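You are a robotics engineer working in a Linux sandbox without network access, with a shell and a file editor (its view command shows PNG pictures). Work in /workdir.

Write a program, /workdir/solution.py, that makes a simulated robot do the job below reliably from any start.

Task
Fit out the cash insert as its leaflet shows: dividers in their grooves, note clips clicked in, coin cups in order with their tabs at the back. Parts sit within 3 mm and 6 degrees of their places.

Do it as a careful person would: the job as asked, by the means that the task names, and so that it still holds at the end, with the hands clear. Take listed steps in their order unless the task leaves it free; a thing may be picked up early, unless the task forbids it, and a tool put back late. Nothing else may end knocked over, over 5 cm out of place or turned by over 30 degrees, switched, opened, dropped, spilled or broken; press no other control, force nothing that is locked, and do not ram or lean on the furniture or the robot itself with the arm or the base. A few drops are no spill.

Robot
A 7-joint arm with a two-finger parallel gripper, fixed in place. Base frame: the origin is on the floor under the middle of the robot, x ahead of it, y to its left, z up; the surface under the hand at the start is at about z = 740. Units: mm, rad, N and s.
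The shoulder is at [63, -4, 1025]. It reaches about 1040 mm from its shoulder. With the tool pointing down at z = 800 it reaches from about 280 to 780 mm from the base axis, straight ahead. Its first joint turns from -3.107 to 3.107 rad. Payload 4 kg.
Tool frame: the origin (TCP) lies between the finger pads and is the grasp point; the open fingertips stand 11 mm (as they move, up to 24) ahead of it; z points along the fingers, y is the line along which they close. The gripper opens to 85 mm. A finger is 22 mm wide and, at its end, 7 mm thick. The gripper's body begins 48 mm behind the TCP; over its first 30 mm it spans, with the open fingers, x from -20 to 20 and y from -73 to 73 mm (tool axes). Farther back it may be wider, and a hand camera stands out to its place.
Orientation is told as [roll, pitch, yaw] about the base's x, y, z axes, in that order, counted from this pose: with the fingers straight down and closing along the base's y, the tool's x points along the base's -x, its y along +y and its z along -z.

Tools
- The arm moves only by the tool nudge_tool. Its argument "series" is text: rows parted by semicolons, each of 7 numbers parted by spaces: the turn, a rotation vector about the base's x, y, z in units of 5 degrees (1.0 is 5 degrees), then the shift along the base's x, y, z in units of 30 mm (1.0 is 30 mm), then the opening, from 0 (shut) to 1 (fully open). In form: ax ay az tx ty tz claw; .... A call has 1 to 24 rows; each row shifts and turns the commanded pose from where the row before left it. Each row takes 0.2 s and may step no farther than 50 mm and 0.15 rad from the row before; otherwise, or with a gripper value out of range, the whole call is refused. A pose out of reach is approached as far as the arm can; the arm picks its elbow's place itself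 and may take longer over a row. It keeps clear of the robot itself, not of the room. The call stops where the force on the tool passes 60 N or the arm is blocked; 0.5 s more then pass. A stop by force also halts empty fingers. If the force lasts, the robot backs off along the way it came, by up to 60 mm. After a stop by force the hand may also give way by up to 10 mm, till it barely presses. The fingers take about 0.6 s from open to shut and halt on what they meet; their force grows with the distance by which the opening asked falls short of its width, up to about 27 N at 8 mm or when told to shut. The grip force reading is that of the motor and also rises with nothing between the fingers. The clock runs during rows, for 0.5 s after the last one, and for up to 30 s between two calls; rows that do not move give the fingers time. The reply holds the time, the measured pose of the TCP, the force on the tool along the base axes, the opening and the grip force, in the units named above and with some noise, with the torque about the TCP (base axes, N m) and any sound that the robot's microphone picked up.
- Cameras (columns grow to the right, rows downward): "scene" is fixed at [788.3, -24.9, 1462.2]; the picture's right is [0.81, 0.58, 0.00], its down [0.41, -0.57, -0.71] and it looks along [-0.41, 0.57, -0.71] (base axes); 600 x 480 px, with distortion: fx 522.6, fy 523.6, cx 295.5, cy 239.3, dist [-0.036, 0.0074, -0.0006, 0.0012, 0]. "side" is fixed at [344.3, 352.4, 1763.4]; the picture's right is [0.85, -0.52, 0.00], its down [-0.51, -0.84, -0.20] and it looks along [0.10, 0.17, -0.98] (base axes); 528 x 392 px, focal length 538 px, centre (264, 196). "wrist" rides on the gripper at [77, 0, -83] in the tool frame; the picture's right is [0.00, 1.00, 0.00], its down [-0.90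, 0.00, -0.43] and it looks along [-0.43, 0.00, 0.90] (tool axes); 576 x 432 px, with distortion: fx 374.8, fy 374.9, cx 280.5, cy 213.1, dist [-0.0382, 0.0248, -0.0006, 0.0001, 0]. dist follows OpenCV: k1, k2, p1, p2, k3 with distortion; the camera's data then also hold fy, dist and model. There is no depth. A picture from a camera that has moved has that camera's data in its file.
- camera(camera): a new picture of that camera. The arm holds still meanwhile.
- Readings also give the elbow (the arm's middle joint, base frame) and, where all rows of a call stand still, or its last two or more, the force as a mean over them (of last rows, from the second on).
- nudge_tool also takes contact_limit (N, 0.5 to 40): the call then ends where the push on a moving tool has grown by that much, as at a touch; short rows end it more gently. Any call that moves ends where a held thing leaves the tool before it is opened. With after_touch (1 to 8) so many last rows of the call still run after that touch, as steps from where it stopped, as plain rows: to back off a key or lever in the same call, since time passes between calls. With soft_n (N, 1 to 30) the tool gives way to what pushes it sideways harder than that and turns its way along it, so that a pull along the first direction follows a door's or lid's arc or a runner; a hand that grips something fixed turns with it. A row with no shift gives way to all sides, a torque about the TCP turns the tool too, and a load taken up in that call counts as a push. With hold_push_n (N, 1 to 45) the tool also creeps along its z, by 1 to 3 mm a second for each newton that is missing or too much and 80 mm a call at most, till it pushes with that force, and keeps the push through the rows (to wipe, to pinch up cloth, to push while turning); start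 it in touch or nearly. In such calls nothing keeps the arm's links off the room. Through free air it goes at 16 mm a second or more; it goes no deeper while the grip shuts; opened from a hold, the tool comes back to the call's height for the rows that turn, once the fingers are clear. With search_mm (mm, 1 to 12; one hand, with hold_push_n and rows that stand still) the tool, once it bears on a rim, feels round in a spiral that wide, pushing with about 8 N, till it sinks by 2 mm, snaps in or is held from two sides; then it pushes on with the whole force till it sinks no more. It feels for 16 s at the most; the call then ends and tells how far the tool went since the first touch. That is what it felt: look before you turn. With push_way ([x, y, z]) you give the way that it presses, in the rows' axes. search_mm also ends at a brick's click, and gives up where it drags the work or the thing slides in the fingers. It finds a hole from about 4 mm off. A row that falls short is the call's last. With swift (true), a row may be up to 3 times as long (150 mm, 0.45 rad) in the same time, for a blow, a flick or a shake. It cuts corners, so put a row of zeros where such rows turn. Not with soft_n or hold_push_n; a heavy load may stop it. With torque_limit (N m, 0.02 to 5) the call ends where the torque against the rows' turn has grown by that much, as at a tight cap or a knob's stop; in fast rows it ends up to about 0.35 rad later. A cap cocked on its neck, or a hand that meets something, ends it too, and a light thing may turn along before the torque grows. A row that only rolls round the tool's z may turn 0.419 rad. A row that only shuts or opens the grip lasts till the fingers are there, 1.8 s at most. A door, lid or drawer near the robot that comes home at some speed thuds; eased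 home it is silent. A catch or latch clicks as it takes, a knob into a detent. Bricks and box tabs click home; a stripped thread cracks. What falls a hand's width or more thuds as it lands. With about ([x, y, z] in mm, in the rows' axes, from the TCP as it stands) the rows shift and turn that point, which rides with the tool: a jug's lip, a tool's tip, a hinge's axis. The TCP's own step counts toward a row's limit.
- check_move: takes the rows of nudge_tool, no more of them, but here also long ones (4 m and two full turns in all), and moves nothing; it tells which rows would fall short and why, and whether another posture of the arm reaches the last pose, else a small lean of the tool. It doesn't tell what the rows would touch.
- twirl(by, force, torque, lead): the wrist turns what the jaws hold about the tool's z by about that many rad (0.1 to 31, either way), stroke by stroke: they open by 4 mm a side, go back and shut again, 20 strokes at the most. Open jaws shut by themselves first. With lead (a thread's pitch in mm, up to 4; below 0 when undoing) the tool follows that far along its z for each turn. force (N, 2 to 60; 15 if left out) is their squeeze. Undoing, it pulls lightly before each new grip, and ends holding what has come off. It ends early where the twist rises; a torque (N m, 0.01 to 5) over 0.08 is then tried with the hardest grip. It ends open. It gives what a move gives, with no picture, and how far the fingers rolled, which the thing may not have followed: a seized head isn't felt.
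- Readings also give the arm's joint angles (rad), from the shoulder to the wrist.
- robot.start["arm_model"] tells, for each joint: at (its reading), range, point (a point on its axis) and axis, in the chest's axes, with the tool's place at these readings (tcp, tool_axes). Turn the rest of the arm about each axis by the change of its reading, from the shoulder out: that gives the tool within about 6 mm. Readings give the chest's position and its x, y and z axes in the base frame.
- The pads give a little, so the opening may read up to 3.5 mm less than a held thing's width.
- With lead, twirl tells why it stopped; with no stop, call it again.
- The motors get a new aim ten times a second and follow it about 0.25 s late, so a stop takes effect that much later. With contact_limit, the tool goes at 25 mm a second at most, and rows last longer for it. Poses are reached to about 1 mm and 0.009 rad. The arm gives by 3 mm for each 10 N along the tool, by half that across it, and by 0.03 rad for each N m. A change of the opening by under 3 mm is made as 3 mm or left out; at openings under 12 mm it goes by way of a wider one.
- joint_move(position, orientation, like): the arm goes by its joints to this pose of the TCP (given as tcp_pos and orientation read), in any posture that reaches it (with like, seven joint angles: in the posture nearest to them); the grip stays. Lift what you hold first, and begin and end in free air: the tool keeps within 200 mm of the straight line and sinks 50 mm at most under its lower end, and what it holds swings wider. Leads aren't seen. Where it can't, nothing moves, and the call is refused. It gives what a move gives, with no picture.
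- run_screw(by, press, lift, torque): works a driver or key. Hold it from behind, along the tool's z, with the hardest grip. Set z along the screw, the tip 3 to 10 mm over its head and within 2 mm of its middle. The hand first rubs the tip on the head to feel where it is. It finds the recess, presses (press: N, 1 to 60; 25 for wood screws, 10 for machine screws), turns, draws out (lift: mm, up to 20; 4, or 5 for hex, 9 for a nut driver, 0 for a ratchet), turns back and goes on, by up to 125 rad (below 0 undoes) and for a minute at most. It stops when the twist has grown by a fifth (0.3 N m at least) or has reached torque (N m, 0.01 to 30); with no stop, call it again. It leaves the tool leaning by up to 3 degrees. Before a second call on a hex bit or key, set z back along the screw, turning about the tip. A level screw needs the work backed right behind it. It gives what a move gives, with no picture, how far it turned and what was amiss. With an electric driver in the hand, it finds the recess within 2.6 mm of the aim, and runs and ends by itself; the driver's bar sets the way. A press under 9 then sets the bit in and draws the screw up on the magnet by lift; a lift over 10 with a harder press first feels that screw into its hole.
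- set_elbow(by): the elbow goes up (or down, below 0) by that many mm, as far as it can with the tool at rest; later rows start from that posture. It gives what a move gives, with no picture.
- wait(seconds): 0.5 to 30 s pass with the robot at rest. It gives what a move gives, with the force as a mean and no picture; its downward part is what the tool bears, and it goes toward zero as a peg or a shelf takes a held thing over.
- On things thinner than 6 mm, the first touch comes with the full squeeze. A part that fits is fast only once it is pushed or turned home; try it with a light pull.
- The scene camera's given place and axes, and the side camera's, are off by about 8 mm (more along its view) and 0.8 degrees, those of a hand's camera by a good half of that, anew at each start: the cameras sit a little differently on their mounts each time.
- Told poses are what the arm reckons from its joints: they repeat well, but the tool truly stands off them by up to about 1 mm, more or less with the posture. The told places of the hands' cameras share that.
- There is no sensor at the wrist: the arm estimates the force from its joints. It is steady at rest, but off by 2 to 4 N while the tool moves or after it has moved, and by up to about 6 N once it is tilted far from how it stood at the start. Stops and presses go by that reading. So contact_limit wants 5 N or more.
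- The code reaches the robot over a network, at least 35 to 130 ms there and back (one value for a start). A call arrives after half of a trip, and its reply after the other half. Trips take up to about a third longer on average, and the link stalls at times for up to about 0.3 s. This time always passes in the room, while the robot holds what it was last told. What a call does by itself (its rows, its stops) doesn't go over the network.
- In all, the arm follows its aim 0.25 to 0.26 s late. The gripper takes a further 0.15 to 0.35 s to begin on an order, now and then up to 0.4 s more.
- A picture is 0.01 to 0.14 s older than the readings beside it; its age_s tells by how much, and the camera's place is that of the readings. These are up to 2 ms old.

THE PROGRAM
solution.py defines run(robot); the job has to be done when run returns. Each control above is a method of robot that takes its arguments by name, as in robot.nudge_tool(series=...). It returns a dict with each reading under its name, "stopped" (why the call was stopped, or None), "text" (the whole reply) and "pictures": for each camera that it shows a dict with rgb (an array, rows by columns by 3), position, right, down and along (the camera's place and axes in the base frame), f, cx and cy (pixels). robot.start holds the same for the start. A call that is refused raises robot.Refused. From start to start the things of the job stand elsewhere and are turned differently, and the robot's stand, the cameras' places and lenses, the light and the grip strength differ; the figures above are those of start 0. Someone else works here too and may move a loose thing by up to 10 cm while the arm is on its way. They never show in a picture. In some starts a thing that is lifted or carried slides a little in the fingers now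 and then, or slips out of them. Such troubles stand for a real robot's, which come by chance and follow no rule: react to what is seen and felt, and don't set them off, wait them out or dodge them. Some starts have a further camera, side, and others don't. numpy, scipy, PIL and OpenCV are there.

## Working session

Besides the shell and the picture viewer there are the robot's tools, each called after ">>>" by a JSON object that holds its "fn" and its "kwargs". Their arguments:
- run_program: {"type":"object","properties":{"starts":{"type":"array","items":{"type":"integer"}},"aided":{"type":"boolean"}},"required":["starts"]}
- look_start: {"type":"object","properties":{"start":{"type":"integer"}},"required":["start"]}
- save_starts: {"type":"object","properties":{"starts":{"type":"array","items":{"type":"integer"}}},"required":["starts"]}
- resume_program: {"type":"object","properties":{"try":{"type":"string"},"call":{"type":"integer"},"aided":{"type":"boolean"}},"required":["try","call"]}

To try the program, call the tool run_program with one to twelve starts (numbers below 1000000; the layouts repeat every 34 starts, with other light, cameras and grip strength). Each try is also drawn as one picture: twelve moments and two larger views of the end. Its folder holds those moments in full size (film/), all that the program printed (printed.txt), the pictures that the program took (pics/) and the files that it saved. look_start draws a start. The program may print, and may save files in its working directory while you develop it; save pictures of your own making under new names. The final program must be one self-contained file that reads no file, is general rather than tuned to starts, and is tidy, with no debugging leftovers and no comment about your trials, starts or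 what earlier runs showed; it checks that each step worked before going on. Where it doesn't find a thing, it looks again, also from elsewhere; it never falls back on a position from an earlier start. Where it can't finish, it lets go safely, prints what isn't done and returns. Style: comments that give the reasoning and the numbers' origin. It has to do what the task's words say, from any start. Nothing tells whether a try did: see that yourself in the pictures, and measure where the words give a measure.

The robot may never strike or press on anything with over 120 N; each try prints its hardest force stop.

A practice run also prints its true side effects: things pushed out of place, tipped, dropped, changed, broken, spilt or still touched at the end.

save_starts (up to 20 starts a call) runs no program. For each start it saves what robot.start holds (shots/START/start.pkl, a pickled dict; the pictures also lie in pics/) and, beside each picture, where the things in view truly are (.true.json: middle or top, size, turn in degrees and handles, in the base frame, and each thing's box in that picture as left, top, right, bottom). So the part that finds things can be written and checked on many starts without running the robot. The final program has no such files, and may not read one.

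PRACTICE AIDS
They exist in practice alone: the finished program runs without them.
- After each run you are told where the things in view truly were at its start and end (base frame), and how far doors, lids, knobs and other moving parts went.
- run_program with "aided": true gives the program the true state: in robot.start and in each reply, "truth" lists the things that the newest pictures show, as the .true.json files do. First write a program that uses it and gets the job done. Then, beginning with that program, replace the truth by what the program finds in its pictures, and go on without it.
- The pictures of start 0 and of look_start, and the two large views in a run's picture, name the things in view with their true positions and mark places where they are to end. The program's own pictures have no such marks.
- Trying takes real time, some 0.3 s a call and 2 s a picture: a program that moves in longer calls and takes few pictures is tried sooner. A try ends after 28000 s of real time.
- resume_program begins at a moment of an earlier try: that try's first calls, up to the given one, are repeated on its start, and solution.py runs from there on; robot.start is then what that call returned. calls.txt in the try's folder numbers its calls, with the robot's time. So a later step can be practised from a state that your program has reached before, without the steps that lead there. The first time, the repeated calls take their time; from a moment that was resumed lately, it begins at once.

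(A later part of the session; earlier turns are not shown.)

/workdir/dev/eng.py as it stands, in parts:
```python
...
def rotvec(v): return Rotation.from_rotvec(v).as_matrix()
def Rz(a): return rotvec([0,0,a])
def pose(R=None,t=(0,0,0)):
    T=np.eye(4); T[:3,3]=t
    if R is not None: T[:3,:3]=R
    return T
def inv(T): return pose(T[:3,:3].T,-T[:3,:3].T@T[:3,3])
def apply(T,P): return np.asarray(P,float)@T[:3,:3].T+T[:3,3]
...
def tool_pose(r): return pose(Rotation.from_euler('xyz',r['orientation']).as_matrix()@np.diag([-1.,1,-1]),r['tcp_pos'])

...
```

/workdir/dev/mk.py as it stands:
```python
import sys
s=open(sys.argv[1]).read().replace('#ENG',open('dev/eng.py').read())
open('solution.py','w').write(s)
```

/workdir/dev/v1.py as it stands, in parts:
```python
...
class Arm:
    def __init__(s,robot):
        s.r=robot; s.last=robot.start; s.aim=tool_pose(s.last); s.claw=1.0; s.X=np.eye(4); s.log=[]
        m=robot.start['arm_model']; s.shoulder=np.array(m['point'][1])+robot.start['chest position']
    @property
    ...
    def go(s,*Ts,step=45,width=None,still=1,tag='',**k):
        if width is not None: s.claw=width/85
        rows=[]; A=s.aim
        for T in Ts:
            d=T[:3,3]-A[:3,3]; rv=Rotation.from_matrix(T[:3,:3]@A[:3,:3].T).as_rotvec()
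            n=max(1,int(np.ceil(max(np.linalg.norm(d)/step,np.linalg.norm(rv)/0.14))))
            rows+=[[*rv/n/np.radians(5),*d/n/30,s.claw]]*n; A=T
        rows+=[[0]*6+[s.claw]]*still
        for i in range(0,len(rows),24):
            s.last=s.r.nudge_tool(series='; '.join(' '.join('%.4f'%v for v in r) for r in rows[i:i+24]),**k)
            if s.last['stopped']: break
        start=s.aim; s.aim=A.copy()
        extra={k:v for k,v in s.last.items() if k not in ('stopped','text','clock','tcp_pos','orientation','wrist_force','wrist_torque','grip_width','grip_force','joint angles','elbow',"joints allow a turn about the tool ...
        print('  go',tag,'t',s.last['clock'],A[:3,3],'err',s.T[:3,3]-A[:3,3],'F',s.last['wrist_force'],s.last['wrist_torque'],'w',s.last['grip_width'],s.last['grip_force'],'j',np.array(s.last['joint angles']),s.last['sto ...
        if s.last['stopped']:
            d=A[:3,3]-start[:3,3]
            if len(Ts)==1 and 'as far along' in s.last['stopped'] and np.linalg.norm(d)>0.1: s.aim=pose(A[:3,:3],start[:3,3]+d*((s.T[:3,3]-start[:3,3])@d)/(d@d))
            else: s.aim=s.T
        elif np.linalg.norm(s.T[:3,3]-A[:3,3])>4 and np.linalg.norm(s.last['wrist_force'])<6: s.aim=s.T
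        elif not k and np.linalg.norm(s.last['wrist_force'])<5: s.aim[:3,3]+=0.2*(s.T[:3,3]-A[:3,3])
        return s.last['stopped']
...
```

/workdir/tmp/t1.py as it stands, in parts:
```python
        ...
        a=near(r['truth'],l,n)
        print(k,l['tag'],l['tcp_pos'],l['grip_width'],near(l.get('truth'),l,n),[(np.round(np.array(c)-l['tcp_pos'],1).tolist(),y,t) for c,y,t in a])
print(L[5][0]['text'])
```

```bash
cd /workdir; grep -A22 "go insert" runs/008_start0/printed.txt | grep "go insert\|go push\|depth" | sed -e 's/ j \[[^]]*\]//' | cut -c1-330 | sed -n 20,66p
```

```text
  depth -0.6469263923776225
  go insert t 122.8 [465.29 631.27 815.15] err [ 0.11 -0.37  8.05] F [-0.3, 0.8, 2.2] [-0.15, 0.01, 0.09] w 23.9 26.3 stopped in row 5: the force on the tool changed by as much as was asked; the commanded pose now lies on the row's line, as far along as the tool got {'stopped in row 5': "the force on the tool changed by as much 
  depth 6.056434675416881
  go push t 124.2 [465.33 631.26 821.2 ] err [ 0.47 -0.16  2.7 ] F [-0.9, 0.1, 5.2] [-0.14, 0.07, 0.09] w 23.9 27.2  {'mean force': [-1.04, 0.02, 5.14]}
  depth 6.759116493030433
  go push t 125.4 [465.33 631.26 819.2 ] err [ 0.37 -0.16  4.6 ] F [-1.6, -0.9, 7.4] [-0.18, 0.08, 0.08] w 23.9 26.3  {'mean force': [-1.68, -1.01, 7.52]}
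  depth 6.665469642684457
  go push t 126.7 [465.33 631.26 817.2 ] err [ 0.37 -0.16  6.6 ] F [-2.1, -2.0, 9.8] [-0.21, 0.12, 0.09] w 23.9 26.3  {'mean force': [-2.31, -2.06, 9.82]}
  depth 6.664591614639562
  go push t 127.9 [465.33 631.26 815.2 ] err [ 0.37 -0.26  8.5 ] F [-2.9, -3.0, 12.1] [-0.25, 0.13, 0.08] w 23.9 26.5  {'mean force': [-2.97, -3.13, 12.1]}
  depth 6.564591614639653
  go push t 129.2 [465.33 631.26 813.2 ] err [ 0.57 -0.36  2.9 ] F [-0.1, -0.1, 5.8] [-0.24, 0.28, 0.07] w 23.9 26.9  {'mean force': [-2.38, -2.72, 10.96], 'heard': 'snap'}
  depth -1.0488174600195634
  go push t 130.4 [465.33 631.26 811.2 ] err [ 0.67 -0.26  4.8 ] F [-0.8, -2.2, 8.0] [-0.23, 0.28, 0.08] w 23.9 27.0  {'mean force': [-0.88, -2.24, 8.09]}
  depth -1.1488174600195862
  go insert t 152.1 [510.8  582.41 805.35] err [ 0.3  -0.51  8.25] F [-0.5, 0.2, 0.3] [0.02, -0.03, 0.01] w 23.9 26.5 stopped in row 5: the force on the tool changed by as much as was asked; the commanded pose now lies on the row's line, as far along as the tool got {'stopped in row 5': "the force on the tool changed by as much 
  depth 6.26448210987644
  go push t 153.5 [510.82 582.34 811.6 ] err [ 0.28 -0.34  0.4 ] F [-0.6, -0.1, -0.3] [0.01, 0.03, 0.04] w 23.9 26.7  {'mean force': [-0.7, -0.26, -0.16]}
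  depth 4.664482109876417
  go push t 154.7 [510.87 582.28 809.68] err [ 0.13 -0.48  0.42] F [-0.5, -0.5, 0.5] [0.09, 0.04, 0.05] w 23.9 26.8  {'mean force': [-0.7, -0.61, 0.46]}
  depth 2.7644821098764396
  go push t 156.0 [510.9  582.18 807.77] err [ 0.1  -0.38  0.53] F [-0.8, -0.6, 0.6] [0.18, 0.01, 0.07] w 23.9 27.4  {'mean force': [-0.85, -0.65, 0.49]}
  depth 0.9644821098763714
  go push t 157.2 [510.92 582.1  805.87] err [ 0.08 -0.3   2.33] F [-1.3, -1.3, 2.9] [0.15, 0.03, 0.06] w 23.9 27.4  {'mean force': [-1.29, -1.32, 2.81]}
  depth 0.8644821098764623
  go push t 158.5 [510.94 582.04 804.34] err [ 0.06 -0.24  3.76] F [-2.0, -2.3, 5.4] [0.12, 0.06, 0.05] w 23.9 26.7  {'mean force': [-2.07, -2.33, 5.37]}
  depth 0.7677116358745479
  go push t 159.7 [510.94 582.04 802.34] err [ 0.06 -0.24  5.76] F [-2.8, -3.3, 7.8] [0.1, 0.08, 0.04] w 23.9 26.7  {'mean force': [-2.85, -3.32, 7.73]}
  depth 0.7677116358745479
  go insert t 181.3 [556.16 533.91 805.1 ] err [ 0.14 -0.41  9.  ] F [-0.6, 0.8, 2.5] [-0.12, 0.05, 0.04] w 23.9 26.3 stopped in row 5: the force on the tool changed by as much as was asked; the commanded pose now lies on the row's line, as far along as the tool got {'stopped in row 5': "the force on the tool changed by as much 
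  depth 7.019928009967202
  go push t 182.7 [556.17 533.9  812.1 ] err [ 0.13 -0.1   0.4 ] F [-1.1, 0.7, 2.6] [-0.12, 0.03, 0.07] w 23.9 27.3  {'mean force': [-1.08, 0.77, 2.49]}
  depth 5.426893789469204
  go push t 184.0 [556.2  533.88 810.18] err [ 0.5  -0.28  0.32] F [-0.8, 1.4, 2.8] [-0.14, 0.05, 0.03] w 23.9 27.2  {'mean force': [-0.73, 1.31, 2.65]}
  depth 3.4268937894692044
  go push t 185.2 [556.3  533.82 808.24] err [ 0.5  -0.12  0.56] F [-0.3, 1.5, 2.9] [-0.16, 0.07, -0.02] w 23.9 26.5  {'mean force': [-0.43, 1.4, 2.9]}
  depth 1.726893789469159
  go push t 186.4 [556.4  533.8  806.36] err [ 0.4  -0.1   2.44] F [-1.1, 0.8, 5.3] [-0.2, 0.1, -0.03] w 23.9 26.9  {'mean force': [-1.04, 0.81, 5.2]}
  depth 1.726893789469159
  go push t 187.7 [556.4  533.8  804.36] err [ 0.4  -0.1   4.34] F [-1.8, 0.0, 7.7] [-0.24, 0.13, -0.04] w 23.9 26.9  {'mean force': [-1.91, -0.16, 7.65]}
  depth 1.62689378946925
  go push t 188.9 [556.4  533.8  802.36] err [ 0.4  -0.1   6.24] F [-2.6, -1.1, 10.0] [-0.26, 0.16, -0.04] w 23.9 26.7  {'mean force': [-2.79, -1.11, 10.08]}
  depth 1.5268937894692272
  go insert t 211.7 [296.99 572.17 803.12] err [0.01 0.63 1.28] F [0.0, -0.3, 4.3] [-0.04, 0.13, 0.12] w 34.0 26.6  
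  depth -0.8200863389324695
  go insert t 233.3 [329.   529.13 801.46] err [0.5  0.27 1.84] F [-0.6, -2.3, 6.2] [0.04, 0.26, 0.19] w 34.0 26.9  
  depth -0.23763252029061732
```

```bash
cd /workdir; cat > dev/stat.py <<'E'
import numpy as np, cv2, pickle
from scipy.spatial.transform import Rotation
np.set_printoptions(suppress=True,linewidth=200,precision=1)
#ENG
def tip(w): return 24.3-13.3*((w/85)**2*0.75+(w/85)**6*0.25)
DOWN=np.array([[0,1.,0],[1,0,0],[0,0,-1]])
def hand_R(yaw,tilt): return Rz(yaw)@rotvec([tilt,0,0])@DOWN
def up(T,dz): return pose(T[:3,:3],T[:3,3]+(0,0,dz))
class Arm:
    def __init__(s,robot):
        s.r=robot; s.last=robot.start; s.aim=tool_pose(s.last); s.claw=1.0; s.watch=None
        m=robot.start['arm_model']; s.shoulder=np.array(m['point'][1])+robot.start['chest position']
        s.prev=robot.start['truth']
    @property
    def T(s): return tool_pose(s.last)
    def reach(s,T): return np.linalg.norm(apply(T,(0,0,-309.5))-s.shoulder)
    def go(s,*Ts,step=45,width=None,still=1,tag='',**k):
        if width is not None: s.claw=width/85
        rows=[]; A=s.aim
        for T in Ts:
            d=T[:3,3]-A[:3,3]; rv=Rotation.from_matrix(T[:3,:3]@A[:3,:3].T).as_rotvec()
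            n=max(1,int(np.ceil(max(np.linalg.norm(d)/step,np.linalg.norm(rv)/0.14))))
            rows+=[[*rv/n/np.radians(5),*d/n/30,s.claw]]*n; A=T
        rows+=[[0]*6+[s.claw]]*still
        for i in range(0,len(rows),24):
            s.last=s.r.nudge_tool(series='; '.join(' '.join('%.4f'%v for v in r) for r in rows[i:i+24]),**k)
            if s.last['stopped']: break
        s.aim=s.T if s.last['stopped'] else A.copy()
        tr=s.last['truth']; msg=''
        for i,(a,b) in enumerate(zip(s.prev,tr)):
            if i==s.watch:
                rel=apply(inv(s.T),b['centre'])
                if s.rel is None: s.rel=rel; s.tl=b['tilt']
                if np.linalg.norm(rel-s.rel)>2.5 or abs(b['tilt']-s.tl)>2:
                    msg+=' INHAND %s tilt %d at %s'%(rel-s.rel,b['tilt'],b['centre']); s.rel=rel; s.tl=b['tilt']
            elif np.linalg.norm(np.subtract(a['centre'],b['centre']))>2.5: msg+=' MOVED %s %s %s -> %s %s tilt %s'%(a['name'],a['centre'],a['yaw'],b['centre'],b['yaw'],b['tilt'])
        s.prev=tr
        if msg or s.last['stopped'] or 'heard' in s.last or s.watch is not None and s.last['grip_force']<15: print('  ',tag,s.last['clock'],s.last['tcp_pos'],'w',s.last['grip_width'],s.last['grip_force'],(s.last['stopped'] or '')[:50],s.last.get('heard',''),msg)
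        return s.last['stopped']
def grasp_pose(kind,tilt):
    R=hand_R(0,tilt); low=11*np.sin(tilt)
    if kind=='divider': p,w=np.array([0,20*np.tan(tilt),8+low]),3
    if kind=='clip': p,w=np.array([0,6*np.tan(tilt),2+low]),24
    if kind=='cup': p,w=np.array([0,32+6*np.tan(tilt),32+low]),34
    if kind=='wall': p,w=np.array([22.7,12*np.tan(tilt),9+low]),3
    return pose(R,p-R[:,2]*tip(w))
def run(robot):
    a=Arm(robot); TR=robot.start['truth']
    tp=lambda i,z:pose(Rz(np.radians(a.last['truth'][i]['yaw'])),(*a.last['truth'][i]['centre'][:2],z))
    ids=lambda n:[i for i,t in enumerate(TR) if n in t['name']]
    print([len(ids(n)) for n in ('spare','divider','clip','cup')])
    todo=[('divider',i,pose(t=(66.5*k,31.4,6)),20) for i,k in zip(ids('divider'),(-1,0,1))]
    todo+=[('clip',i,pose(t=(66.55*k,113.2,40)),30) for i,k in zip(ids('clip'),(-1.5,-.5,.5,1.5))]
    todo+=[('wall' if k<2 else 'cup',i,pose(t=(53.2*k,-81.4,6)),16 if k<2 else 42) for i,k in zip(ids('cup'),range(-2,3))]
    for kind,i,slot,opening in todo:
      for attempt in range(2):
        part=lambda: tp(i,740)@pose(rotvec([0.05,0,0]),(0,35,38.3)) if kind=='clip' else tp(i,744)
        if a.last['truth'][i]['tilt']>10: print('   tilted',a.last['truth'][i]); break
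        I=tp(ids('spare')[0],740); T=part()
        for tilt in np.arange(0.2,0.9,0.05):
            G=grasp_pose(kind,tilt)
            if max(a.reach(up(T@G,85)),a.reach(up(I@slot@G,85)))<712: break
        print('==',kind,round(tilt,2),a.last['clock'])
        a.go(up(a.aim,max(0,880-a.aim[2,3])),up(T@G,100),width=opening,tag='to part')
        T=part(); a.go(up(T@G,60),tag='pre'); T=part()
        a.go(T@G,contact_limit=10,step=10,still=0,tag='down')
        a.go(width=0,tag='grip'); a.watch=i; a.rel=None; a.go(tag='grip2')
        Hh=inv(a.T)@T
        for k in range(5):
            if a.go(up(a.aim,17),step=10,still=0,tag='lift%d'%k): break
        if a.last['grip_width']<1: a.watch=None; continue
        A=a.aim; B=up(I@slot@inv(Hh),85)
        for k in range(1,5):
            rv=Rotation.from_matrix(B[:3,:3]@A[:3,:3].T).as_rotvec()
            if a.go(pose(rotvec(rv*k/4)@A[:3,:3],A[:3,3]+(B[:3,3]-A[:3,3])*k/4),still=0,tag='carry%d'%k): break
        if a.last['grip_width']<1: a.watch=None; continue
        I=tp(ids('spare')[0],740); goal=I@slot@inv(Hh)
        a.go(up(goal,65),tag='hover'); a.go(up(goal,-2),step=5,contact_limit=10,still=0,tag='insert')
        if kind=='clip': a.go(up(a.aim,-14),step=4,tag='push'); a.go(a.T)
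        a.watch=None; a.go(width=opening if kind!='wall' else 10,tag='open'); a.go(up(a.aim,70),step=25,tag='away')
        print('   end',a.last['truth'][i]['centre'][2],a.last['truth'][i]['tilt'])
        break
E
python3 dev/mk.py dev/stat.py
```

```text
(no output)
```

>>> {"fn": "run_program", "kwargs": {"starts": [0,1,2,3,4,5], "aided": true}}

```text
start 0: the program crashed; ended at 202 s after 135 calls; force stops 0; side effects: none; picture: runs/009_start0/film.png
truly, at the start (base frame, mm): spare cash insert middle [408.0, 531.0, 760.0], turned -46.0 degrees; note divider middle [594.0, 435.0, 769.0], turned -40.0 degrees; note divider middle [630.0, 404.0, 769.0], turned -40.0 degrees; note divider middle [667.0, 373.0, 769.0], turned -40.0 degrees; coin cup middle [149.0, 680.0, 769.0], turned -45.0 degrees; coin cup middle [292.0, 825.0, 769.0], turned -45.0 degrees; coin cup middle [279.0, 698.0, 769.0], turned -45.0 degrees; coin cup middle [205.0, 624.0, 769.0], turned -45.0 degrees; coin cup middle [222.0, 754.0, 769.0], turned -45.0 degrees; note clip middle [491.0, 332.0, 770.0], turned -40.0 degrees; note clip middle [521.0, 306.0, 770.0], turned -40.0 degrees; note clip middle [552.0, 280.0, 770.0], turned -40.0 degrees; note clip middle [582.0, 254.0, 770.0], turned -40.0 degrees; narrow parts tray middle [579.0, 343.0, 759.0], turned -40.0 degrees
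truly, at the end (base frame, mm): spare cash insert middle [408.0, 531.0, 760.0], turned -46.0 degrees; note divider middle [384.0, 601.0, 771.0], turned -46.0 degrees; note divider middle [430.0, 552.0, 771.0], turned -46.0 degrees; note divider middle [477.0, 505.0, 771.0], turned -46.0 degrees; coin cup middle [149.0, 680.0, 769.0], turned -45.0 degrees; coin cup middle [292.0, 825.0, 769.0], turned -45.0 degrees; coin cup middle [279.0, 698.0, 769.0], turned -45.0 degrees; coin cup middle [205.0, 624.0, 769.0], turned -45.0 degrees; coin cup middle [222.0, 754.0, 769.0], turned -45.0 degrees; note clip middle [396.0, 656.0, 774.0], turned -45.0 degrees; note clip middle [441.0, 608.0, 774.0], turned -46.0 degrees; note clip middle [487.0, 560.0, 774.0], turned -46.0 degrees; note clip middle [535.0, 514.0, 777.0], turned -46.0 degrees; narrow parts tray middle [250.0, 726.0, 746.0], turned -45.0 degrees; orange t-shirt middle [84.0, 922.0, 766.0], its own corners (two of the hem, then the upper outer ends) [[77.0, 940.0, 741.0], [60.0, 874.0, 741.0], [50.0, 833.0, 745.0], [89.0, 1020.0, 741.0]], the middle of its top edge [3.0, 840.0, 741.0], 24% lying open
.0, 873.0] -40.0 tilt 0
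   carry4 159.0 [511.2, 581.2, 888.9] w 23.9 26.9    MOVED narrow parts tray [577.0, 344.0, 759.0] -40.0 -> [694.0, 708.0, 873.0] -40.0 tilt 0 MOVED cash insert leaflet [694.0, 708.0, 873.0] -40.0 -> [577.0, 344.0, 759.0] -40.0 tilt 0
   insert 164.3 [510.4, 582.8, 814.1] w 23.9 26.6 stopped in row 14: the force on the tool changed b  
   open 168.2 [510.0, 582.3, 813.9] w 30.0 0.0    MOVED note clip [487.0, 560.0, 781.0] -46.0 -> [487.0, 560.0, 774.0] -47.0 tilt 3
   end 774.0 3
== clip 0.2 169.7
   to part 172.3 [600.4, 276.9, 905.5] w 30.0 0.0    MOVED cash insert leaflet [694.0, 708.0, 873.0] -40.0 -> [577.0, 344.0, 759.0] -40.0 tilt 0 MOVED narrow parts tray [577.0, 344.0, 759.0] -40.0 -> [694.0, 708.0, 873.0] -40.0 tilt 0
   carry4 188.3 [556.6, 532.6, 892.0] w 23.9 26.9    INHAND [ 0.  -0.3  3. ] tilt 4 at [534.0, 512.0, 855.0] MOVED narrow parts tray [577.0, 344.0, 759.0] -40.0 -> [694.0, 708.0, 873.0] -40.0 tilt 0 MOVED cash insert leaflet [694.0, 708.0, 873.0] -40.0 -> [577.0, 344.0, 759.0] -40.0 tilt 0
   insert 192.9 [556.7, 533.5, 816.9] w 23.9 26.7 stopped in row 14: the force on the tool changed b   INHAND [ 0.2 -0.9  1.9] tilt 7 at [534.0, 514.0, 778.0] MOVED cash insert leaflet [694.0, 708.0, 873.0] -40.0 -> [577.0, 344.0, 759.0] -40.0 tilt 0 MOVED narrow parts tray [577.0, 344.0, 759.0] -40.0 -> [694.0, 708.0, 873.0] -40.0 tilt 0
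   away 198.6 [557.1, 532.6, 886.7] w 30.0 0.0    MOVED narrow parts tray [577.0, 344.0, 759.0] -40.0 -> [694.0, 708.0, 873.0] -40.0 tilt 0 MOVED cash insert leaflet [694.0, 708.0, 873.0] -40.0 -> [577.0, 344.0, 759.0] -40.0 tilt 0
   end 777.0 10
== wall 0.2 198.6
Traceback (most recent call last):
  File "solution.py", line 182, in run
    a.go(up(a.aim,max(0,880-a.aim[2,3])),up(T@G,100),width=opening,tag='to part')
    ~~~~^^^^^^^^^^^^^^^^^^^^^^^^^^^^^^^^^^^^^^^^^^^^^^^^^^^^^^^^^^^^^^^^^^^^^^^^^
  File "solution.py", line 154, in go
    elif np.linalg.norm(np.subtract(a['centre'],b['centre']))>2.5: msg+=' MOVED %s %s %s -> %s %s tilt %s'%(a['name'],a['centre'],a['yaw'],b['centre'],b['yaw'],b['tilt'])
                                                                                                                                                       ~^^^^^^^
KeyError: 'yaw'

start 1: the program crashed; ended at 191 s after 135 calls; force stops 0; side effects: none; picture: runs/009_start1/film.png
truly, at the start (base frame, mm): spare cash insert middle [305.0, 511.0, 760.0], turned -42.0 degrees; note divider middle [562.0, 449.0, 769.0], turned -47.0 degrees; note divider middle [595.0, 414.0, 769.0], turned -47.0 degrees; note divider middle [628.0, 379.0, 769.0], turned -47.0 degrees; coin cup middle [48.0, 679.0, 769.0], turned -40.0 degrees; coin cup middle [178.0, 836.0, 769.0], turned -40.0 degrees; coin cup middle [176.0, 708.0, 769.0], turned -40.0 degrees; coin cup middle [110.0, 628.0, 769.0], turned -40.0 degrees; coin cup middle [115.0, 759.0, 769.0], turned -40.0 degrees; note clip middle [448.0, 359.0, 770.0], turned -47.0 degrees; note clip middle [475.0, 330.0, 770.0], turned -47.0 degrees; note clip middle [502.0, 301.0, 770.0], turned -47.0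 degrees; note clip middle [529.0, 271.0, 770.0], turned -47.0 degrees; narrow parts tray middle [536.0, 360.0, 759.0], turned -47.0 degrees
truly, at the end (base frame, mm): spare cash insert middle [305.0, 511.0, 760.0], turned -42.0 degrees; note divider middle [277.0, 579.0, 771.0], turned -42.0 degrees; note divider middle [326.0, 534.0, 771.0], turned -42.0 degrees; note divider middle [376.0, 490.0, 771.0], turned -42.0 degrees; coin cup middle [48.0, 679.0, 769.0], turned -40.0 degrees; coin cup middle [178.0, 836.0, 769.0], turned -40.0 degrees; coin cup middle [176.0, 708.0, 769.0], turned -40.0 degrees; coin cup middle [110.0, 628.0, 769.0], turned -40.0 degrees; coin cup middle [115.0, 759.0, 769.0], turned -40.0 degrees; note clip middle [282.0, 635.0, 774.0], turned -42.0 degrees; note clip middle [332.0, 591.0, 774.0], turned -42.0 degrees; note clip middle [381.0, 547.0, 774.0], turned -42.0 degrees; note clip middle [431.0, 502.0, 774.0], turned -42.0 degrees; narrow parts tray middle [145.0, 734.0, 746.0], turned -40.0 degrees; orange t-shirt middle [13.0, 922.0, 766.0], its own corners (two of the hem, then the upper outer ends) [[6.0, 940.0, 741.0], [-11.0, 874.0, 741.0], [-21.0, 833.0, 745.0], [18.0, 1020.0, 741.0]], the middle of its top edge [-68.0, 840.0, 741.0], 24% lying open
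 825.1] w 30.0 0.0    MOVED note clip [333.0, 591.0, 782.0] -42.0 -> [332.0, 591.0, 774.0] -42.0 tilt 3
   away 132.6 [354.6, 614.7, 894.8] w 30.0 0.1    MOVED narrow parts tray [145.0, 734.0, 746.0] -40.0 -> [589.0, 746.0, 873.0] -40.0 tilt 0 MOVED cash insert leaflet [589.0, 746.0, 873.0] -40.0 -> [145.0, 734.0, 746.0] -40.0 tilt 0
   end 774.0 3
== clip 0.2 132.6
   to part 135.2 [525.0, 319.2, 905.9] w 30.0 0.1    MOVED cash insert leaflet [589.0, 746.0, 873.0] -40.0 -> [538.0, 359.0, 759.0] -47.0 tilt 0 MOVED narrow parts tray [145.0, 734.0, 746.0] -40.0 -> [589.0, 746.0, 873.0] -40.0 tilt 0
   carry4 150.2 [402.5, 569.8, 892.4] w 24.0 28.2    MOVED narrow parts tray [538.0, 359.0, 759.0] -47.0 -> [589.0, 746.0, 873.0] -40.0 tilt 0 MOVED cash insert leaflet [589.0, 746.0, 873.0] -40.0 -> [538.0, 359.0, 759.0] -47.0 tilt 0
   hover 151.2 [402.8, 569.6, 872.3] w 24.0 28.2    INHAND [-0.1  0.5 -0.1] tilt 0 at [382.0, 546.0, 839.0]
   insert 154.8 [402.1, 569.7, 814.2] w 24.0 28.0 stopped in row 14: the force on the tool changed b  
   push 156.3 [402.1, 570.0, 805.8] w 24.0 27.6  snap 
   end 774.0 0
== clip 0.2 160.2
   to part 162.8 [553.7, 289.8, 905.8] w 30.0 0.2    MOVED cash insert leaflet [589.0, 746.0, 873.0] -40.0 -> [538.0, 359.0, 759.0] -47.0 tilt 0
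   carry4 177.8 [454.1, 525.8, 892.7] w 24.0 28.1    INHAND [ 0.4 -0.7  0.7] tilt 0 at [432.0, 502.0, 859.0]
   insert 182.3 [453.4, 526.2, 815.6] w 24.0 27.5 stopped in row 14: the force on the tool changed b  
   open 186.1 [454.4, 526.1, 815.6] w 30.0 0.1    MOVED note clip [432.0, 502.0, 782.0] -42.0 -> [431.0, 502.0, 774.0] -42.0 tilt 3
   end 774.0 3
== wall 0.2 187.4
Traceback (most recent call last):
  File "solution.py", line 182, in run
    a.go(up(a.aim,max(0,880-a.aim[2,3])),up(T@G,100),width=opening,tag='to part')
    ~~~~^^^^^^^^^^^^^^^^^^^^^^^^^^^^^^^^^^^^^^^^^^^^^^^^^^^^^^^^^^^^^^^^^^^^^^^^^
  File "solution.py", line 154, in go
    elif np.linalg.norm(np.subtract(a['centre'],b['centre']))>2.5: msg+=' MOVED %s %s %s -> %s %s tilt %s'%(a['name'],a['centre'],a['yaw'],b['centre'],b['yaw'],b['tilt'])
                                                                                                                                                       ~^^^^^^^
KeyError: 'yaw'

start 2: the program crashed; ended at 3 s after 1 calls; force stops 0; side effects: none; picture: runs/009_start2/film.png
truly, at the start (base frame, mm): spare cash insert middle [402.0, 460.0, 760.0], turned -44.0 degrees; note divider middle [604.0, 363.0, 769.0], turned -41.0 degrees; note divider middle [640.0, 332.0, 769.0], turned -41.0 degrees; note divider middle [676.0, 300.0, 769.0], turned -41.0 degrees; coin cup middle [115.0, 586.0, 769.0], turned -45.0 degrees; coin cup middle [258.0, 732.0, 769.0], turned -45.0 degrees; coin cup middle [245.0, 604.0, 769.0], turned -45.0 degrees; coin cup middle [172.0, 530.0, 769.0], turned -45.0 degrees; coin cup middle [188.0, 661.0, 769.0], turned -45.0 degrees; note clip middle [498.0, 262.0, 770.0], turned -42.0 degrees; note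 clip middle [528.0, 236.0, 770.0], turned -41.0 degrees; note clip middle [558.0, 209.0, 770.0], turned -41.0 degrees; note clip middle [588.0, 183.0, 770.0], turned -41.0 degrees; drawer lock key middle [414.0, -240.0, 828.0], turned to 0.0 degrees (shut 0.0, open 90.0); coin middle [502.0, -264.0, 821.0], turned 81.0 degrees; minus key middle [628.0, -290.0, 927.0], slid to -0.0 (shut 0.0, open 3.0)
truly, at the end (base frame, mm): spare cash insert middle [402.0, 460.0, 760.0], turned -44.0 degrees; note divider middle [604.0, 363.0, 769.0], turned -41.0 degrees; note divider middle [640.0, 332.0, 769.0], turned -41.0 degrees; note divider middle [676.0, 300.0, 769.0], turned -41.0 degrees; coin cup middle [115.0, 586.0, 769.0], turned -45.0 degrees; coin cup middle [258.0, 732.0, 769.0], turned -45.0 degrees; coin cup middle [245.0, 604.0, 769.0], turned -45.0 degrees; coin cup middle [172.0, 530.0, 769.0], turned -45.0 degrees; coin cup middle [188.0, 661.0, 769.0], turned -45.0 degrees; note clip middle [498.0, 262.0, 770.0], turned -42.0 degrees; note clip middle [528.0, 236.0, 770.0], turned -41.0 degrees; note clip middle [558.0, 209.0, 770.0], turned -41.0 degrees; note clip middle [588.0, 183.0, 770.0], turned -41.0 degrees; narrow parts tray middle [587.0, 272.0, 759.0], turned -41.0 degrees; minus key middle [628.0, -290.0, 927.0], slid to -0.0 (shut 0.0, open 3.0); void key middle [616.0, -303.0, 927.0], slid to -0.0 (shut 0.0, open 3.0)
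truly, parts that move: drawer lock key turns from 0 (shut) to 90 (open) degrees: 0 at the start, 0 to 0 on the way, 0 at the end; minus key slides from 0 (shut) to 3 (open) mm: -0 at the start, -0 to -0 on the way, -0 at the end; void key slides from 0 (shut) to 3 (open) mm: -0 at the start, -0 to -0 on the way, -0 at the end
[1, 3, 4, 5]
== divider 0.2 0.0
Traceback (most recent call last):
  File "solution.py", line 182, in run
    a.go(up(a.aim,max(0,880-a.aim[2,3])),up(T@G,100),width=opening,tag='to part')
    ~~~~^^^^^^^^^^^^^^^^^^^^^^^^^^^^^^^^^^^^^^^^^^^^^^^^^^^^^^^^^^^^^^^^^^^^^^^^^
  File "solution.py", line 154, in go
    elif np.linalg.norm(np.subtract(a['centre'],b['centre']))>2.5: msg+=' MOVED %s %s %s -> %s %s tilt %s'%(a['name'],a['centre'],a['yaw'],b['centre'],b['yaw'],b['tilt'])
                                                                                                                                  ~^^^^^^^
KeyError: 'yaw'

start 3: the program crashed; ended at 92 s after 68 calls; force stops 0; side effects: cash clip is still touched; picture: runs/009_start3/film.png
truly, at the start (base frame, mm): spare cash insert middle [390.0, 538.0, 760.0], turned -46.0 degrees; note divider middle [554.0, 402.0, 769.0], turned -37.0 degrees; note divider middle [593.0, 374.0, 769.0], turned -37.0 degrees; note divider middle [631.0, 345.0, 769.0], turned -37.0 degrees; coin cup middle [78.0, 677.0, 769.0], turned -45.0 degrees; coin cup middle [223.0, 821.0, 769.0], turned -45.0 degrees; coin cup middle [208.0, 693.0, 769.0], turned -45.0 degrees; coin cup middle [135.0, 620.0, 769.0], turned -45.0 degrees; coin cup middle [152.0, 750.0, 769.0], turned -45.0 degrees; note clip middle [457.0, 293.0, 770.0], turned -37.0 degrees; note clip middle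 [489.0, 269.0, 770.0], turned -37.0 degrees; note clip middle [521.0, 245.0, 770.0], turned -37.0 degrees; note clip middle [553.0, 221.0, 770.0], turned -37.0 degrees; narrow parts tray middle [545.0, 310.0, 759.0], turned -37.0 degrees
truly, at the end (base frame, mm): spare cash insert middle [390.0, 538.0, 760.0], turned -46.0 degrees; note divider middle [365.0, 607.0, 771.0], turned -46.0 degrees; note divider middle [413.0, 560.0, 771.0], turned -46.0 degrees; note divider middle [459.0, 513.0, 771.0], turned -46.0 degrees; coin cup middle [78.0, 677.0, 769.0], turned -45.0 degrees; coin cup middle [223.0, 821.0, 769.0], turned -45.0 degrees; coin cup middle [208.0, 693.0, 769.0], turned -45.0 degrees; coin cup middle [135.0, 620.0, 769.0], turned -45.0 degrees; coin cup middle [152.0, 750.0, 769.0], turned -45.0 degrees; note clip middle [379.0, 663.0, 859.0], turned -46.0 degrees; note clip middle [491.0, 268.0, 770.0], turned -38.0 degrees; note clip middle [523.0, 244.0, 770.0], turned -37.0 degrees; note clip middle [555.0, 220.0, 770.0], turned -37.0 degrees; cash insert leaflet middle [574.0, 726.0, 873.0], turned -44.0 degrees; narrow parts tray middle [180.0, 722.0, 746.0], turned -45.0 degrees; orange t-shirt middle [48.0, 886.0, 766.0], its own corners (two of the hem, then the upper outer ends) [[41.0, 904.0, 741.0], [24.0, 839.0, 741.0], [14.0, 798.0, 745.0], [53.0, 985.0, 741.0]], the middle of its top edge [-32.0, 804.0, 741.0], 24% lying open
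 [546.0, 309.0, 759.0] -37.0 -> [180.0, 722.0, 746.0] -45.0 tilt 0
   end 771.0 0
== divider 0.2 50.4
   to part 52.9 [633.3, 341.6, 877.6] w 20.1 0.1    MOVED cash insert leaflet [574.0, 726.0, 873.0] -44.0 -> [546.0, 309.0, 759.0] -37.0 tilt 0 MOVED narrow parts tray [546.0, 309.0, 759.0] -37.0 -> [574.0, 726.0, 873.0] -44.0 tilt 0
   carry4 67.8 [459.6, 511.1, 865.6] w 2.6 21.3    MOVED narrow parts tray [547.0, 308.0, 759.0] -37.0 -> [574.0, 726.0, 873.0] -44.0 tilt 0 MOVED cash insert leaflet [574.0, 726.0, 873.0] -44.0 -> [547.0, 308.0, 759.0] -37.0 tilt 0
   insert 72.2 [458.7, 512.1, 780.1] w 2.6 21.6    MOVED cash insert leaflet [574.0, 726.0, 873.0] -44.0 -> [547.0, 308.0, 759.0] -37.0 tilt 0 MOVED narrow parts tray [547.0, 308.0, 759.0] -37.0 -> [574.0, 726.0, 873.0] -44.0 tilt 0
   away 74.7 [458.9, 511.3, 848.1] w 20.1 0.0    MOVED narrow parts tray [547.0, 308.0, 759.0] -37.0 -> [574.0, 726.0, 873.0] -44.0 tilt 0 MOVED cash insert leaflet [574.0, 726.0, 873.0] -44.0 -> [547.0, 308.0, 759.0] -37.0 tilt 0
   end 771.0 0
== clip 0.3 74.7
   to part 76.6 [476.6, 315.4, 905.4] w 30.0 0.1    MOVED cash insert leaflet [574.0, 726.0, 873.0] -44.0 -> [547.0, 308.0, 759.0] -37.0 tilt 0 MOVED narrow parts tray [547.0, 308.0, 759.0] -37.0 -> [574.0, 726.0, 873.0] -44.0 tilt 0
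   carry3 90.7 [419.2, 592.0, 891.7] w 24.1 26.9    MOVED narrow parts tray [547.0, 308.0, 759.0] -37.0 -> [574.0, 726.0, 873.0] -44.0 tilt 0 MOVED cash insert leaflet [574.0, 726.0, 873.0] -44.0 -> [180.0, 722.0, 746.0] -45.0 tilt 0 MOVED narrow parts tray [180.0, 722.0, 746.0] -45.0 -> [547.0, 308.0, 759.0] -37.0 tilt 0
Traceback (most recent call last):
  File "solution.py", line 193, in run
    if a.go(pose(rotvec(rv*k/4)@A[:3,:3],A[:3,3]+(B[:3,3]-A[:3,3])*k/4),still=0,tag='carry%d'%k): break
       ~~~~^^^^^^^^^^^^^^^^^^^^^^^^^^^^^^^^^^^^^^^^^^^^^^^^^^^^^^^^^^^^^^^^^^^^^^^^^^^^^^^^^^^^^
  File "solution.py", line 154, in go
    elif np.linalg.norm(np.subtract(a['centre'],b['centre']))>2.5: msg+=' MOVED %s %s %s -> %s %s tilt %s'%(a['name'],a['centre'],a['yaw'],b['centre'],b['yaw'],b['tilt'])
                                                                                                                                                       ~^^^^^^^
KeyError: 'yaw'

start 4: the program crashed; ended at 197 s after 135 calls; force stops 0; side effects: none; picture: runs/009_start4/film.png
truly, at the start (base frame, mm): spare cash insert middle [415.0, 404.0, 760.0], turned -46.0 degrees; note divider middle [629.0, 333.0, 769.0], turned -39.0 degrees; note divider middle [667.0, 303.0, 769.0], turned -39.0 degrees; note divider middle [704.0, 273.0, 769.0], turned -39.0 degrees; coin cup middle [134.0, 562.0, 769.0], turned -49.0 degrees; coin cup middle [287.0, 696.0, 769.0], turned -49.0 degrees; coin cup middle [265.0, 570.0, 769.0], turned -49.0 degrees; coin cup middle [186.0, 502.0, 769.0], turned -49.0 degrees; coin cup middle [212.0, 631.0, 769.0], turned -49.0 degrees; note clip middle [529.0, 227.0, 770.0], turned -39.0 degrees; note clip middle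 [560.0, 202.0, 770.0], turned -39.0 degrees; note clip middle [591.0, 177.0, 770.0], turned -39.0 degrees; note clip middle [622.0, 152.0, 770.0], turned -39.0 degrees; narrow parts tray middle [238.0, 600.0, 746.0], turned -49.0 degrees
truly, at the end (base frame, mm): spare cash insert middle [415.0, 404.0, 760.0], turned -46.0 degrees; note divider middle [391.0, 473.0, 771.0], turned -46.0 degrees; note divider middle [435.0, 426.0, 786.0], turned -45.0 degrees; note divider middle [483.0, 376.0, 787.0], turned -46.0 degrees; coin cup middle [134.0, 562.0, 769.0], turned -49.0 degrees; coin cup middle [287.0, 696.0, 769.0], turned -49.0 degrees; coin cup middle [265.0, 570.0, 769.0], turned -49.0 degrees; coin cup middle [186.0, 502.0, 769.0], turned -49.0 degrees; coin cup middle [212.0, 631.0, 769.0], turned -49.0 degrees; note clip middle [402.0, 529.0, 774.0], turned -46.0 degrees; note clip middle [448.0, 482.0, 774.0], turned -46.0 degrees; note clip middle [495.0, 435.0, 777.0], turned -46.0 degrees; note clip middle [540.0, 385.0, 774.0], turned -46.0 degrees; narrow parts tray middle [238.0, 600.0, 746.0], turned -49.0 degrees; orange t-shirt middle [119.0, 816.0, 766.0], its own corners (two of the hem, then the upper outer ends) [[112.0, 833.0, 741.0], [95.0, 768.0, 741.0], [85.0, 727.0, 745.0], [124.0, 914.0, 741.0]], the middle of its top edge [38.0, 734.0, 741.0], 24% lying open
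ts tray [238.0, 600.0, 746.0] -49.0 -> [618.0, 240.0, 759.0] -39.0 tilt 0
   insert 131.7 [470.3, 503.1, 814.1] w 24.1 30.6 stopped in row 14: the force on the tool changed b  
   open 135.6 [470.5, 503.2, 814.3] w 30.0 0.1    MOVED note clip [448.0, 481.0, 781.0] -46.0 -> [448.0, 481.0, 774.0] -46.0 tilt 3
   end 774.0 3
== clip 0.2 137.0
   to part 139.7 [612.5, 199.1, 905.5] w 30.0 0.1    MOVED cash insert leaflet [688.0, 635.0, 873.0] -46.0 -> [618.0, 240.0, 759.0] -39.0 tilt 0 MOVED narrow parts tray [238.0, 600.0, 746.0] -49.0 -> [688.0, 635.0, 873.0] -46.0 tilt 0
   carry4 155.1 [518.5, 456.1, 891.9] w 24.1 30.6    INHAND [ 1.   0.3 -0.4] tilt 0 at [496.0, 434.0, 858.0] MOVED narrow parts tray [618.0, 239.0, 759.0] -39.0 -> [688.0, 635.0, 873.0] -46.0 tilt 0 MOVED cash insert leaflet [688.0, 635.0, 873.0] -46.0 -> [618.0, 239.0, 759.0] -39.0 tilt 0
   insert 159.8 [518.4, 457.9, 816.7] w 24.1 30.6 stopped in row 14: the force on the tool changed b  
   open 164.0 [517.3, 457.6, 816.5] w 30.0 0.0    MOVED note clip [495.0, 434.0, 782.0] -46.0 -> [495.0, 435.0, 777.0] -46.0 tilt 10
   end 777.0 10
== clip 0.2 165.4
   to part 167.9 [642.5, 172.5, 905.3] w 30.0 0.1    MOVED cash insert leaflet [688.0, 635.0, 873.0] -46.0 -> [618.0, 239.0, 759.0] -39.0 tilt 0
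   carry4 183.4 [561.6, 407.4, 891.7] w 24.1 30.9    INHAND [ 0.4  0.1 -0.9] tilt 0 at [541.0, 386.0, 859.0]
   insert 188.0 [561.8, 406.2, 814.9] w 24.1 30.8 stopped in row 14: the force on the tool changed b  
   open 191.8 [561.6, 406.5, 815.0] w 30.0 0.1    MOVED note clip [541.0, 385.0, 782.0] -46.0 -> [540.0, 385.0, 774.0] -46.0 tilt 3
   end 774.0 3
== wall 0.2 193.2
Traceback (most recent call last):
  File "solution.py", line 182, in run
    a.go(up(a.aim,max(0,880-a.aim[2,3])),up(T@G,100),width=opening,tag='to part')
    ~~~~^^^^^^^^^^^^^^^^^^^^^^^^^^^^^^^^^^^^^^^^^^^^^^^^^^^^^^^^^^^^^^^^^^^^^^^^^
  File "solution.py", line 154, in go
    elif np.linalg.norm(np.subtract(a['centre'],b['centre']))>2.5: msg+=' MOVED %s %s %s -> %s %s tilt %s'%(a['name'],a['centre'],a['yaw'],b['centre'],b['yaw'],b['tilt'])
                                                                                                                                                       ~^^^^^^^
KeyError: 'yaw'

start 5: the program crashed; ended at 208 s after 135 calls; force stops 0; side effects: none; picture: runs/009_start5/film.png
truly, at the start (base frame, mm): spare cash insert middle [372.0, 517.0, 760.0], turned -49.0 degrees; note divider middle [623.0, 427.0, 769.0], turned -49.0 degrees; note divider middle [654.0, 391.0, 769.0], turned -49.0 degrees; note divider middle [686.0, 354.0, 769.0], turned -49.0 degrees; coin cup middle [74.0, 672.0, 769.0], turned -43.0 degrees; coin cup middle [214.0, 820.0, 769.0], turned -43.0 degrees; coin cup middle [203.0, 693.0, 769.0], turned -43.0 degrees; coin cup middle [132.0, 617.0, 769.0], turned -43.0 degrees; coin cup middle [145.0, 748.0, 769.0], turned -43.0 degrees; note clip middle [505.0, 341.0, 770.0], turned -49.0 degrees;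 note clip middle [531.0, 311.0, 770.0], turned -49.0 degrees; note clip middle [557.0, 281.0, 770.0], turned -49.0 degrees; note clip middle [583.0, 250.0, 770.0], turned -49.0 degrees; narrow parts tray middle [174.0, 720.0, 746.0], turned -43.0 degrees
truly, at the end (base frame, mm): spare cash insert middle [372.0, 517.0, 760.0], turned -49.0 degrees; note divider middle [353.0, 588.0, 771.0], turned -49.0 degrees; note divider middle [395.0, 537.0, 771.0], turned -49.0 degrees; note divider middle [440.0, 487.0, 771.0], turned -49.0 degrees; coin cup middle [74.0, 672.0, 769.0], turned -43.0 degrees; coin cup middle [214.0, 820.0, 769.0], turned -43.0 degrees; coin cup middle [203.0, 693.0, 769.0], turned -43.0 degrees; coin cup middle [132.0, 617.0, 769.0], turned -43.0 degrees; coin cup middle [145.0, 748.0, 769.0], turned -43.0 degrees; note clip middle [366.0, 643.0, 774.0], turned -49.0 degrees; note clip middle [409.0, 593.0, 774.0], turned -49.0 degrees; note clip middle [452.0, 542.0, 774.0], turned -49.0 degrees; note clip middle [495.0, 492.0, 774.0], turned -50.0 degrees; narrow parts tray middle [174.0, 720.0, 746.0], turned -43.0 degrees; orange t-shirt middle [84.0, 922.0, 766.0], its own corners (two of the hem, then the upper outer ends) [[77.0, 940.0, 741.0], [60.0, 874.0, 741.0], [49.0, 833.0, 745.0], [88.0, 1020.0, 741.0]], the middle of its top edge [3.0, 840.0, 741.0], 24% lying open; yellow plug middle [-41.0, 1051.0, 748.0], turned -45.0 degrees
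0, 770.0] -44.0 tilt 3
   carry4 130.3 [432.7, 612.8, 900.3] w 23.9 22.7    INHAND [ 0.8 -0.3  2.5] tilt 1 at [409.0, 592.0, 856.0] MOVED narrow parts tray [595.0, 337.0, 759.0] -49.0 -> [631.0, 779.0, 873.0] -45.0 tilt 0 MOVED cash insert leaflet [631.0, 779.0, 873.0] -45.0 -> [174.0, 720.0, 746.0] -43.0 tilt 0 MOVED narrow parts tray [174.0, 720.0, 746.0] -43.0 -> [595.0, 337.0, 759.0] -49.0 tilt 0
   push 136.5 [433.1, 613.9, 816.6] w 23.9 22.9  snap 
   end 774.0 0
== clip 0.2 140.2
   to part 142.8 [579.8, 297.6, 904.4] w 30.0 0.0    MOVED cash insert leaflet [631.0, 779.0, 873.0] -45.0 -> [595.0, 337.0, 759.0] -49.0 tilt 0
   carry4 160.1 [475.6, 561.5, 889.9] w 23.9 22.7    INHAND [ 0.2  0.9 -0.6] tilt 0 at [453.0, 541.0, 858.0] MOVED narrow parts tray [595.0, 337.0, 759.0] -49.0 -> [631.0, 779.0, 873.0] -45.0 tilt 0 MOVED cash insert leaflet [631.0, 779.0, 873.0] -45.0 -> [595.0, 337.0, 759.0] -49.0 tilt 0
   insert 164.8 [475.8, 562.0, 813.9] w 23.9 22.8 stopped in row 14: the force on the tool changed b  
   open 168.7 [475.9, 560.9, 813.6] w 30.0 0.2    MOVED note clip [453.0, 542.0, 782.0] -49.0 -> [452.0, 542.0, 774.0] -49.0 tilt 3
   end 774.0 3
== clip 0.2 170.9
   to part 174.3 [607.4, 268.0, 904.4] w 30.0 0.0    MOVED cash insert leaflet [631.0, 779.0, 873.0] -45.0 -> [595.0, 337.0, 759.0] -49.0 tilt 0
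   lift3 185.6 [607.8, 267.2, 873.9] w 23.9 0.3   
   insert 197.4 [520.8, 512.7, 815.6] w 23.9 23.2 stopped in row 14: the force on the tool changed b  
   open 201.7 [520.6, 512.7, 815.3] w 30.0 0.1    MOVED note clip [497.0, 491.0, 782.0] -49.0 -> [495.0, 492.0, 774.0] -50.0 tilt 3
   end 774.0 3
== wall 0.2 203.9
Traceback (most recent call last):
  File "solution.py", line 182, in run
    a.go(up(a.aim,max(0,880-a.aim[2,3])),up(T@G,100),width=opening,tag='to part')
    ~~~~^^^^^^^^^^^^^^^^^^^^^^^^^^^^^^^^^^^^^^^^^^^^^^^^^^^^^^^^^^^^^^^^^^^^^^^^^
  File "solution.py", line 154, in go
    elif np.linalg.norm(np.subtract(a['centre'],b['centre']))>2.5: msg+=' MOVED %s %s %s -> %s %s tilt %s'%(a['name'],a['centre'],a['yaw'],b['centre'],b['yaw'],b['tilt'])
                                                                                                                                                       ~^^^^^^^
KeyError: 'yaw'
```

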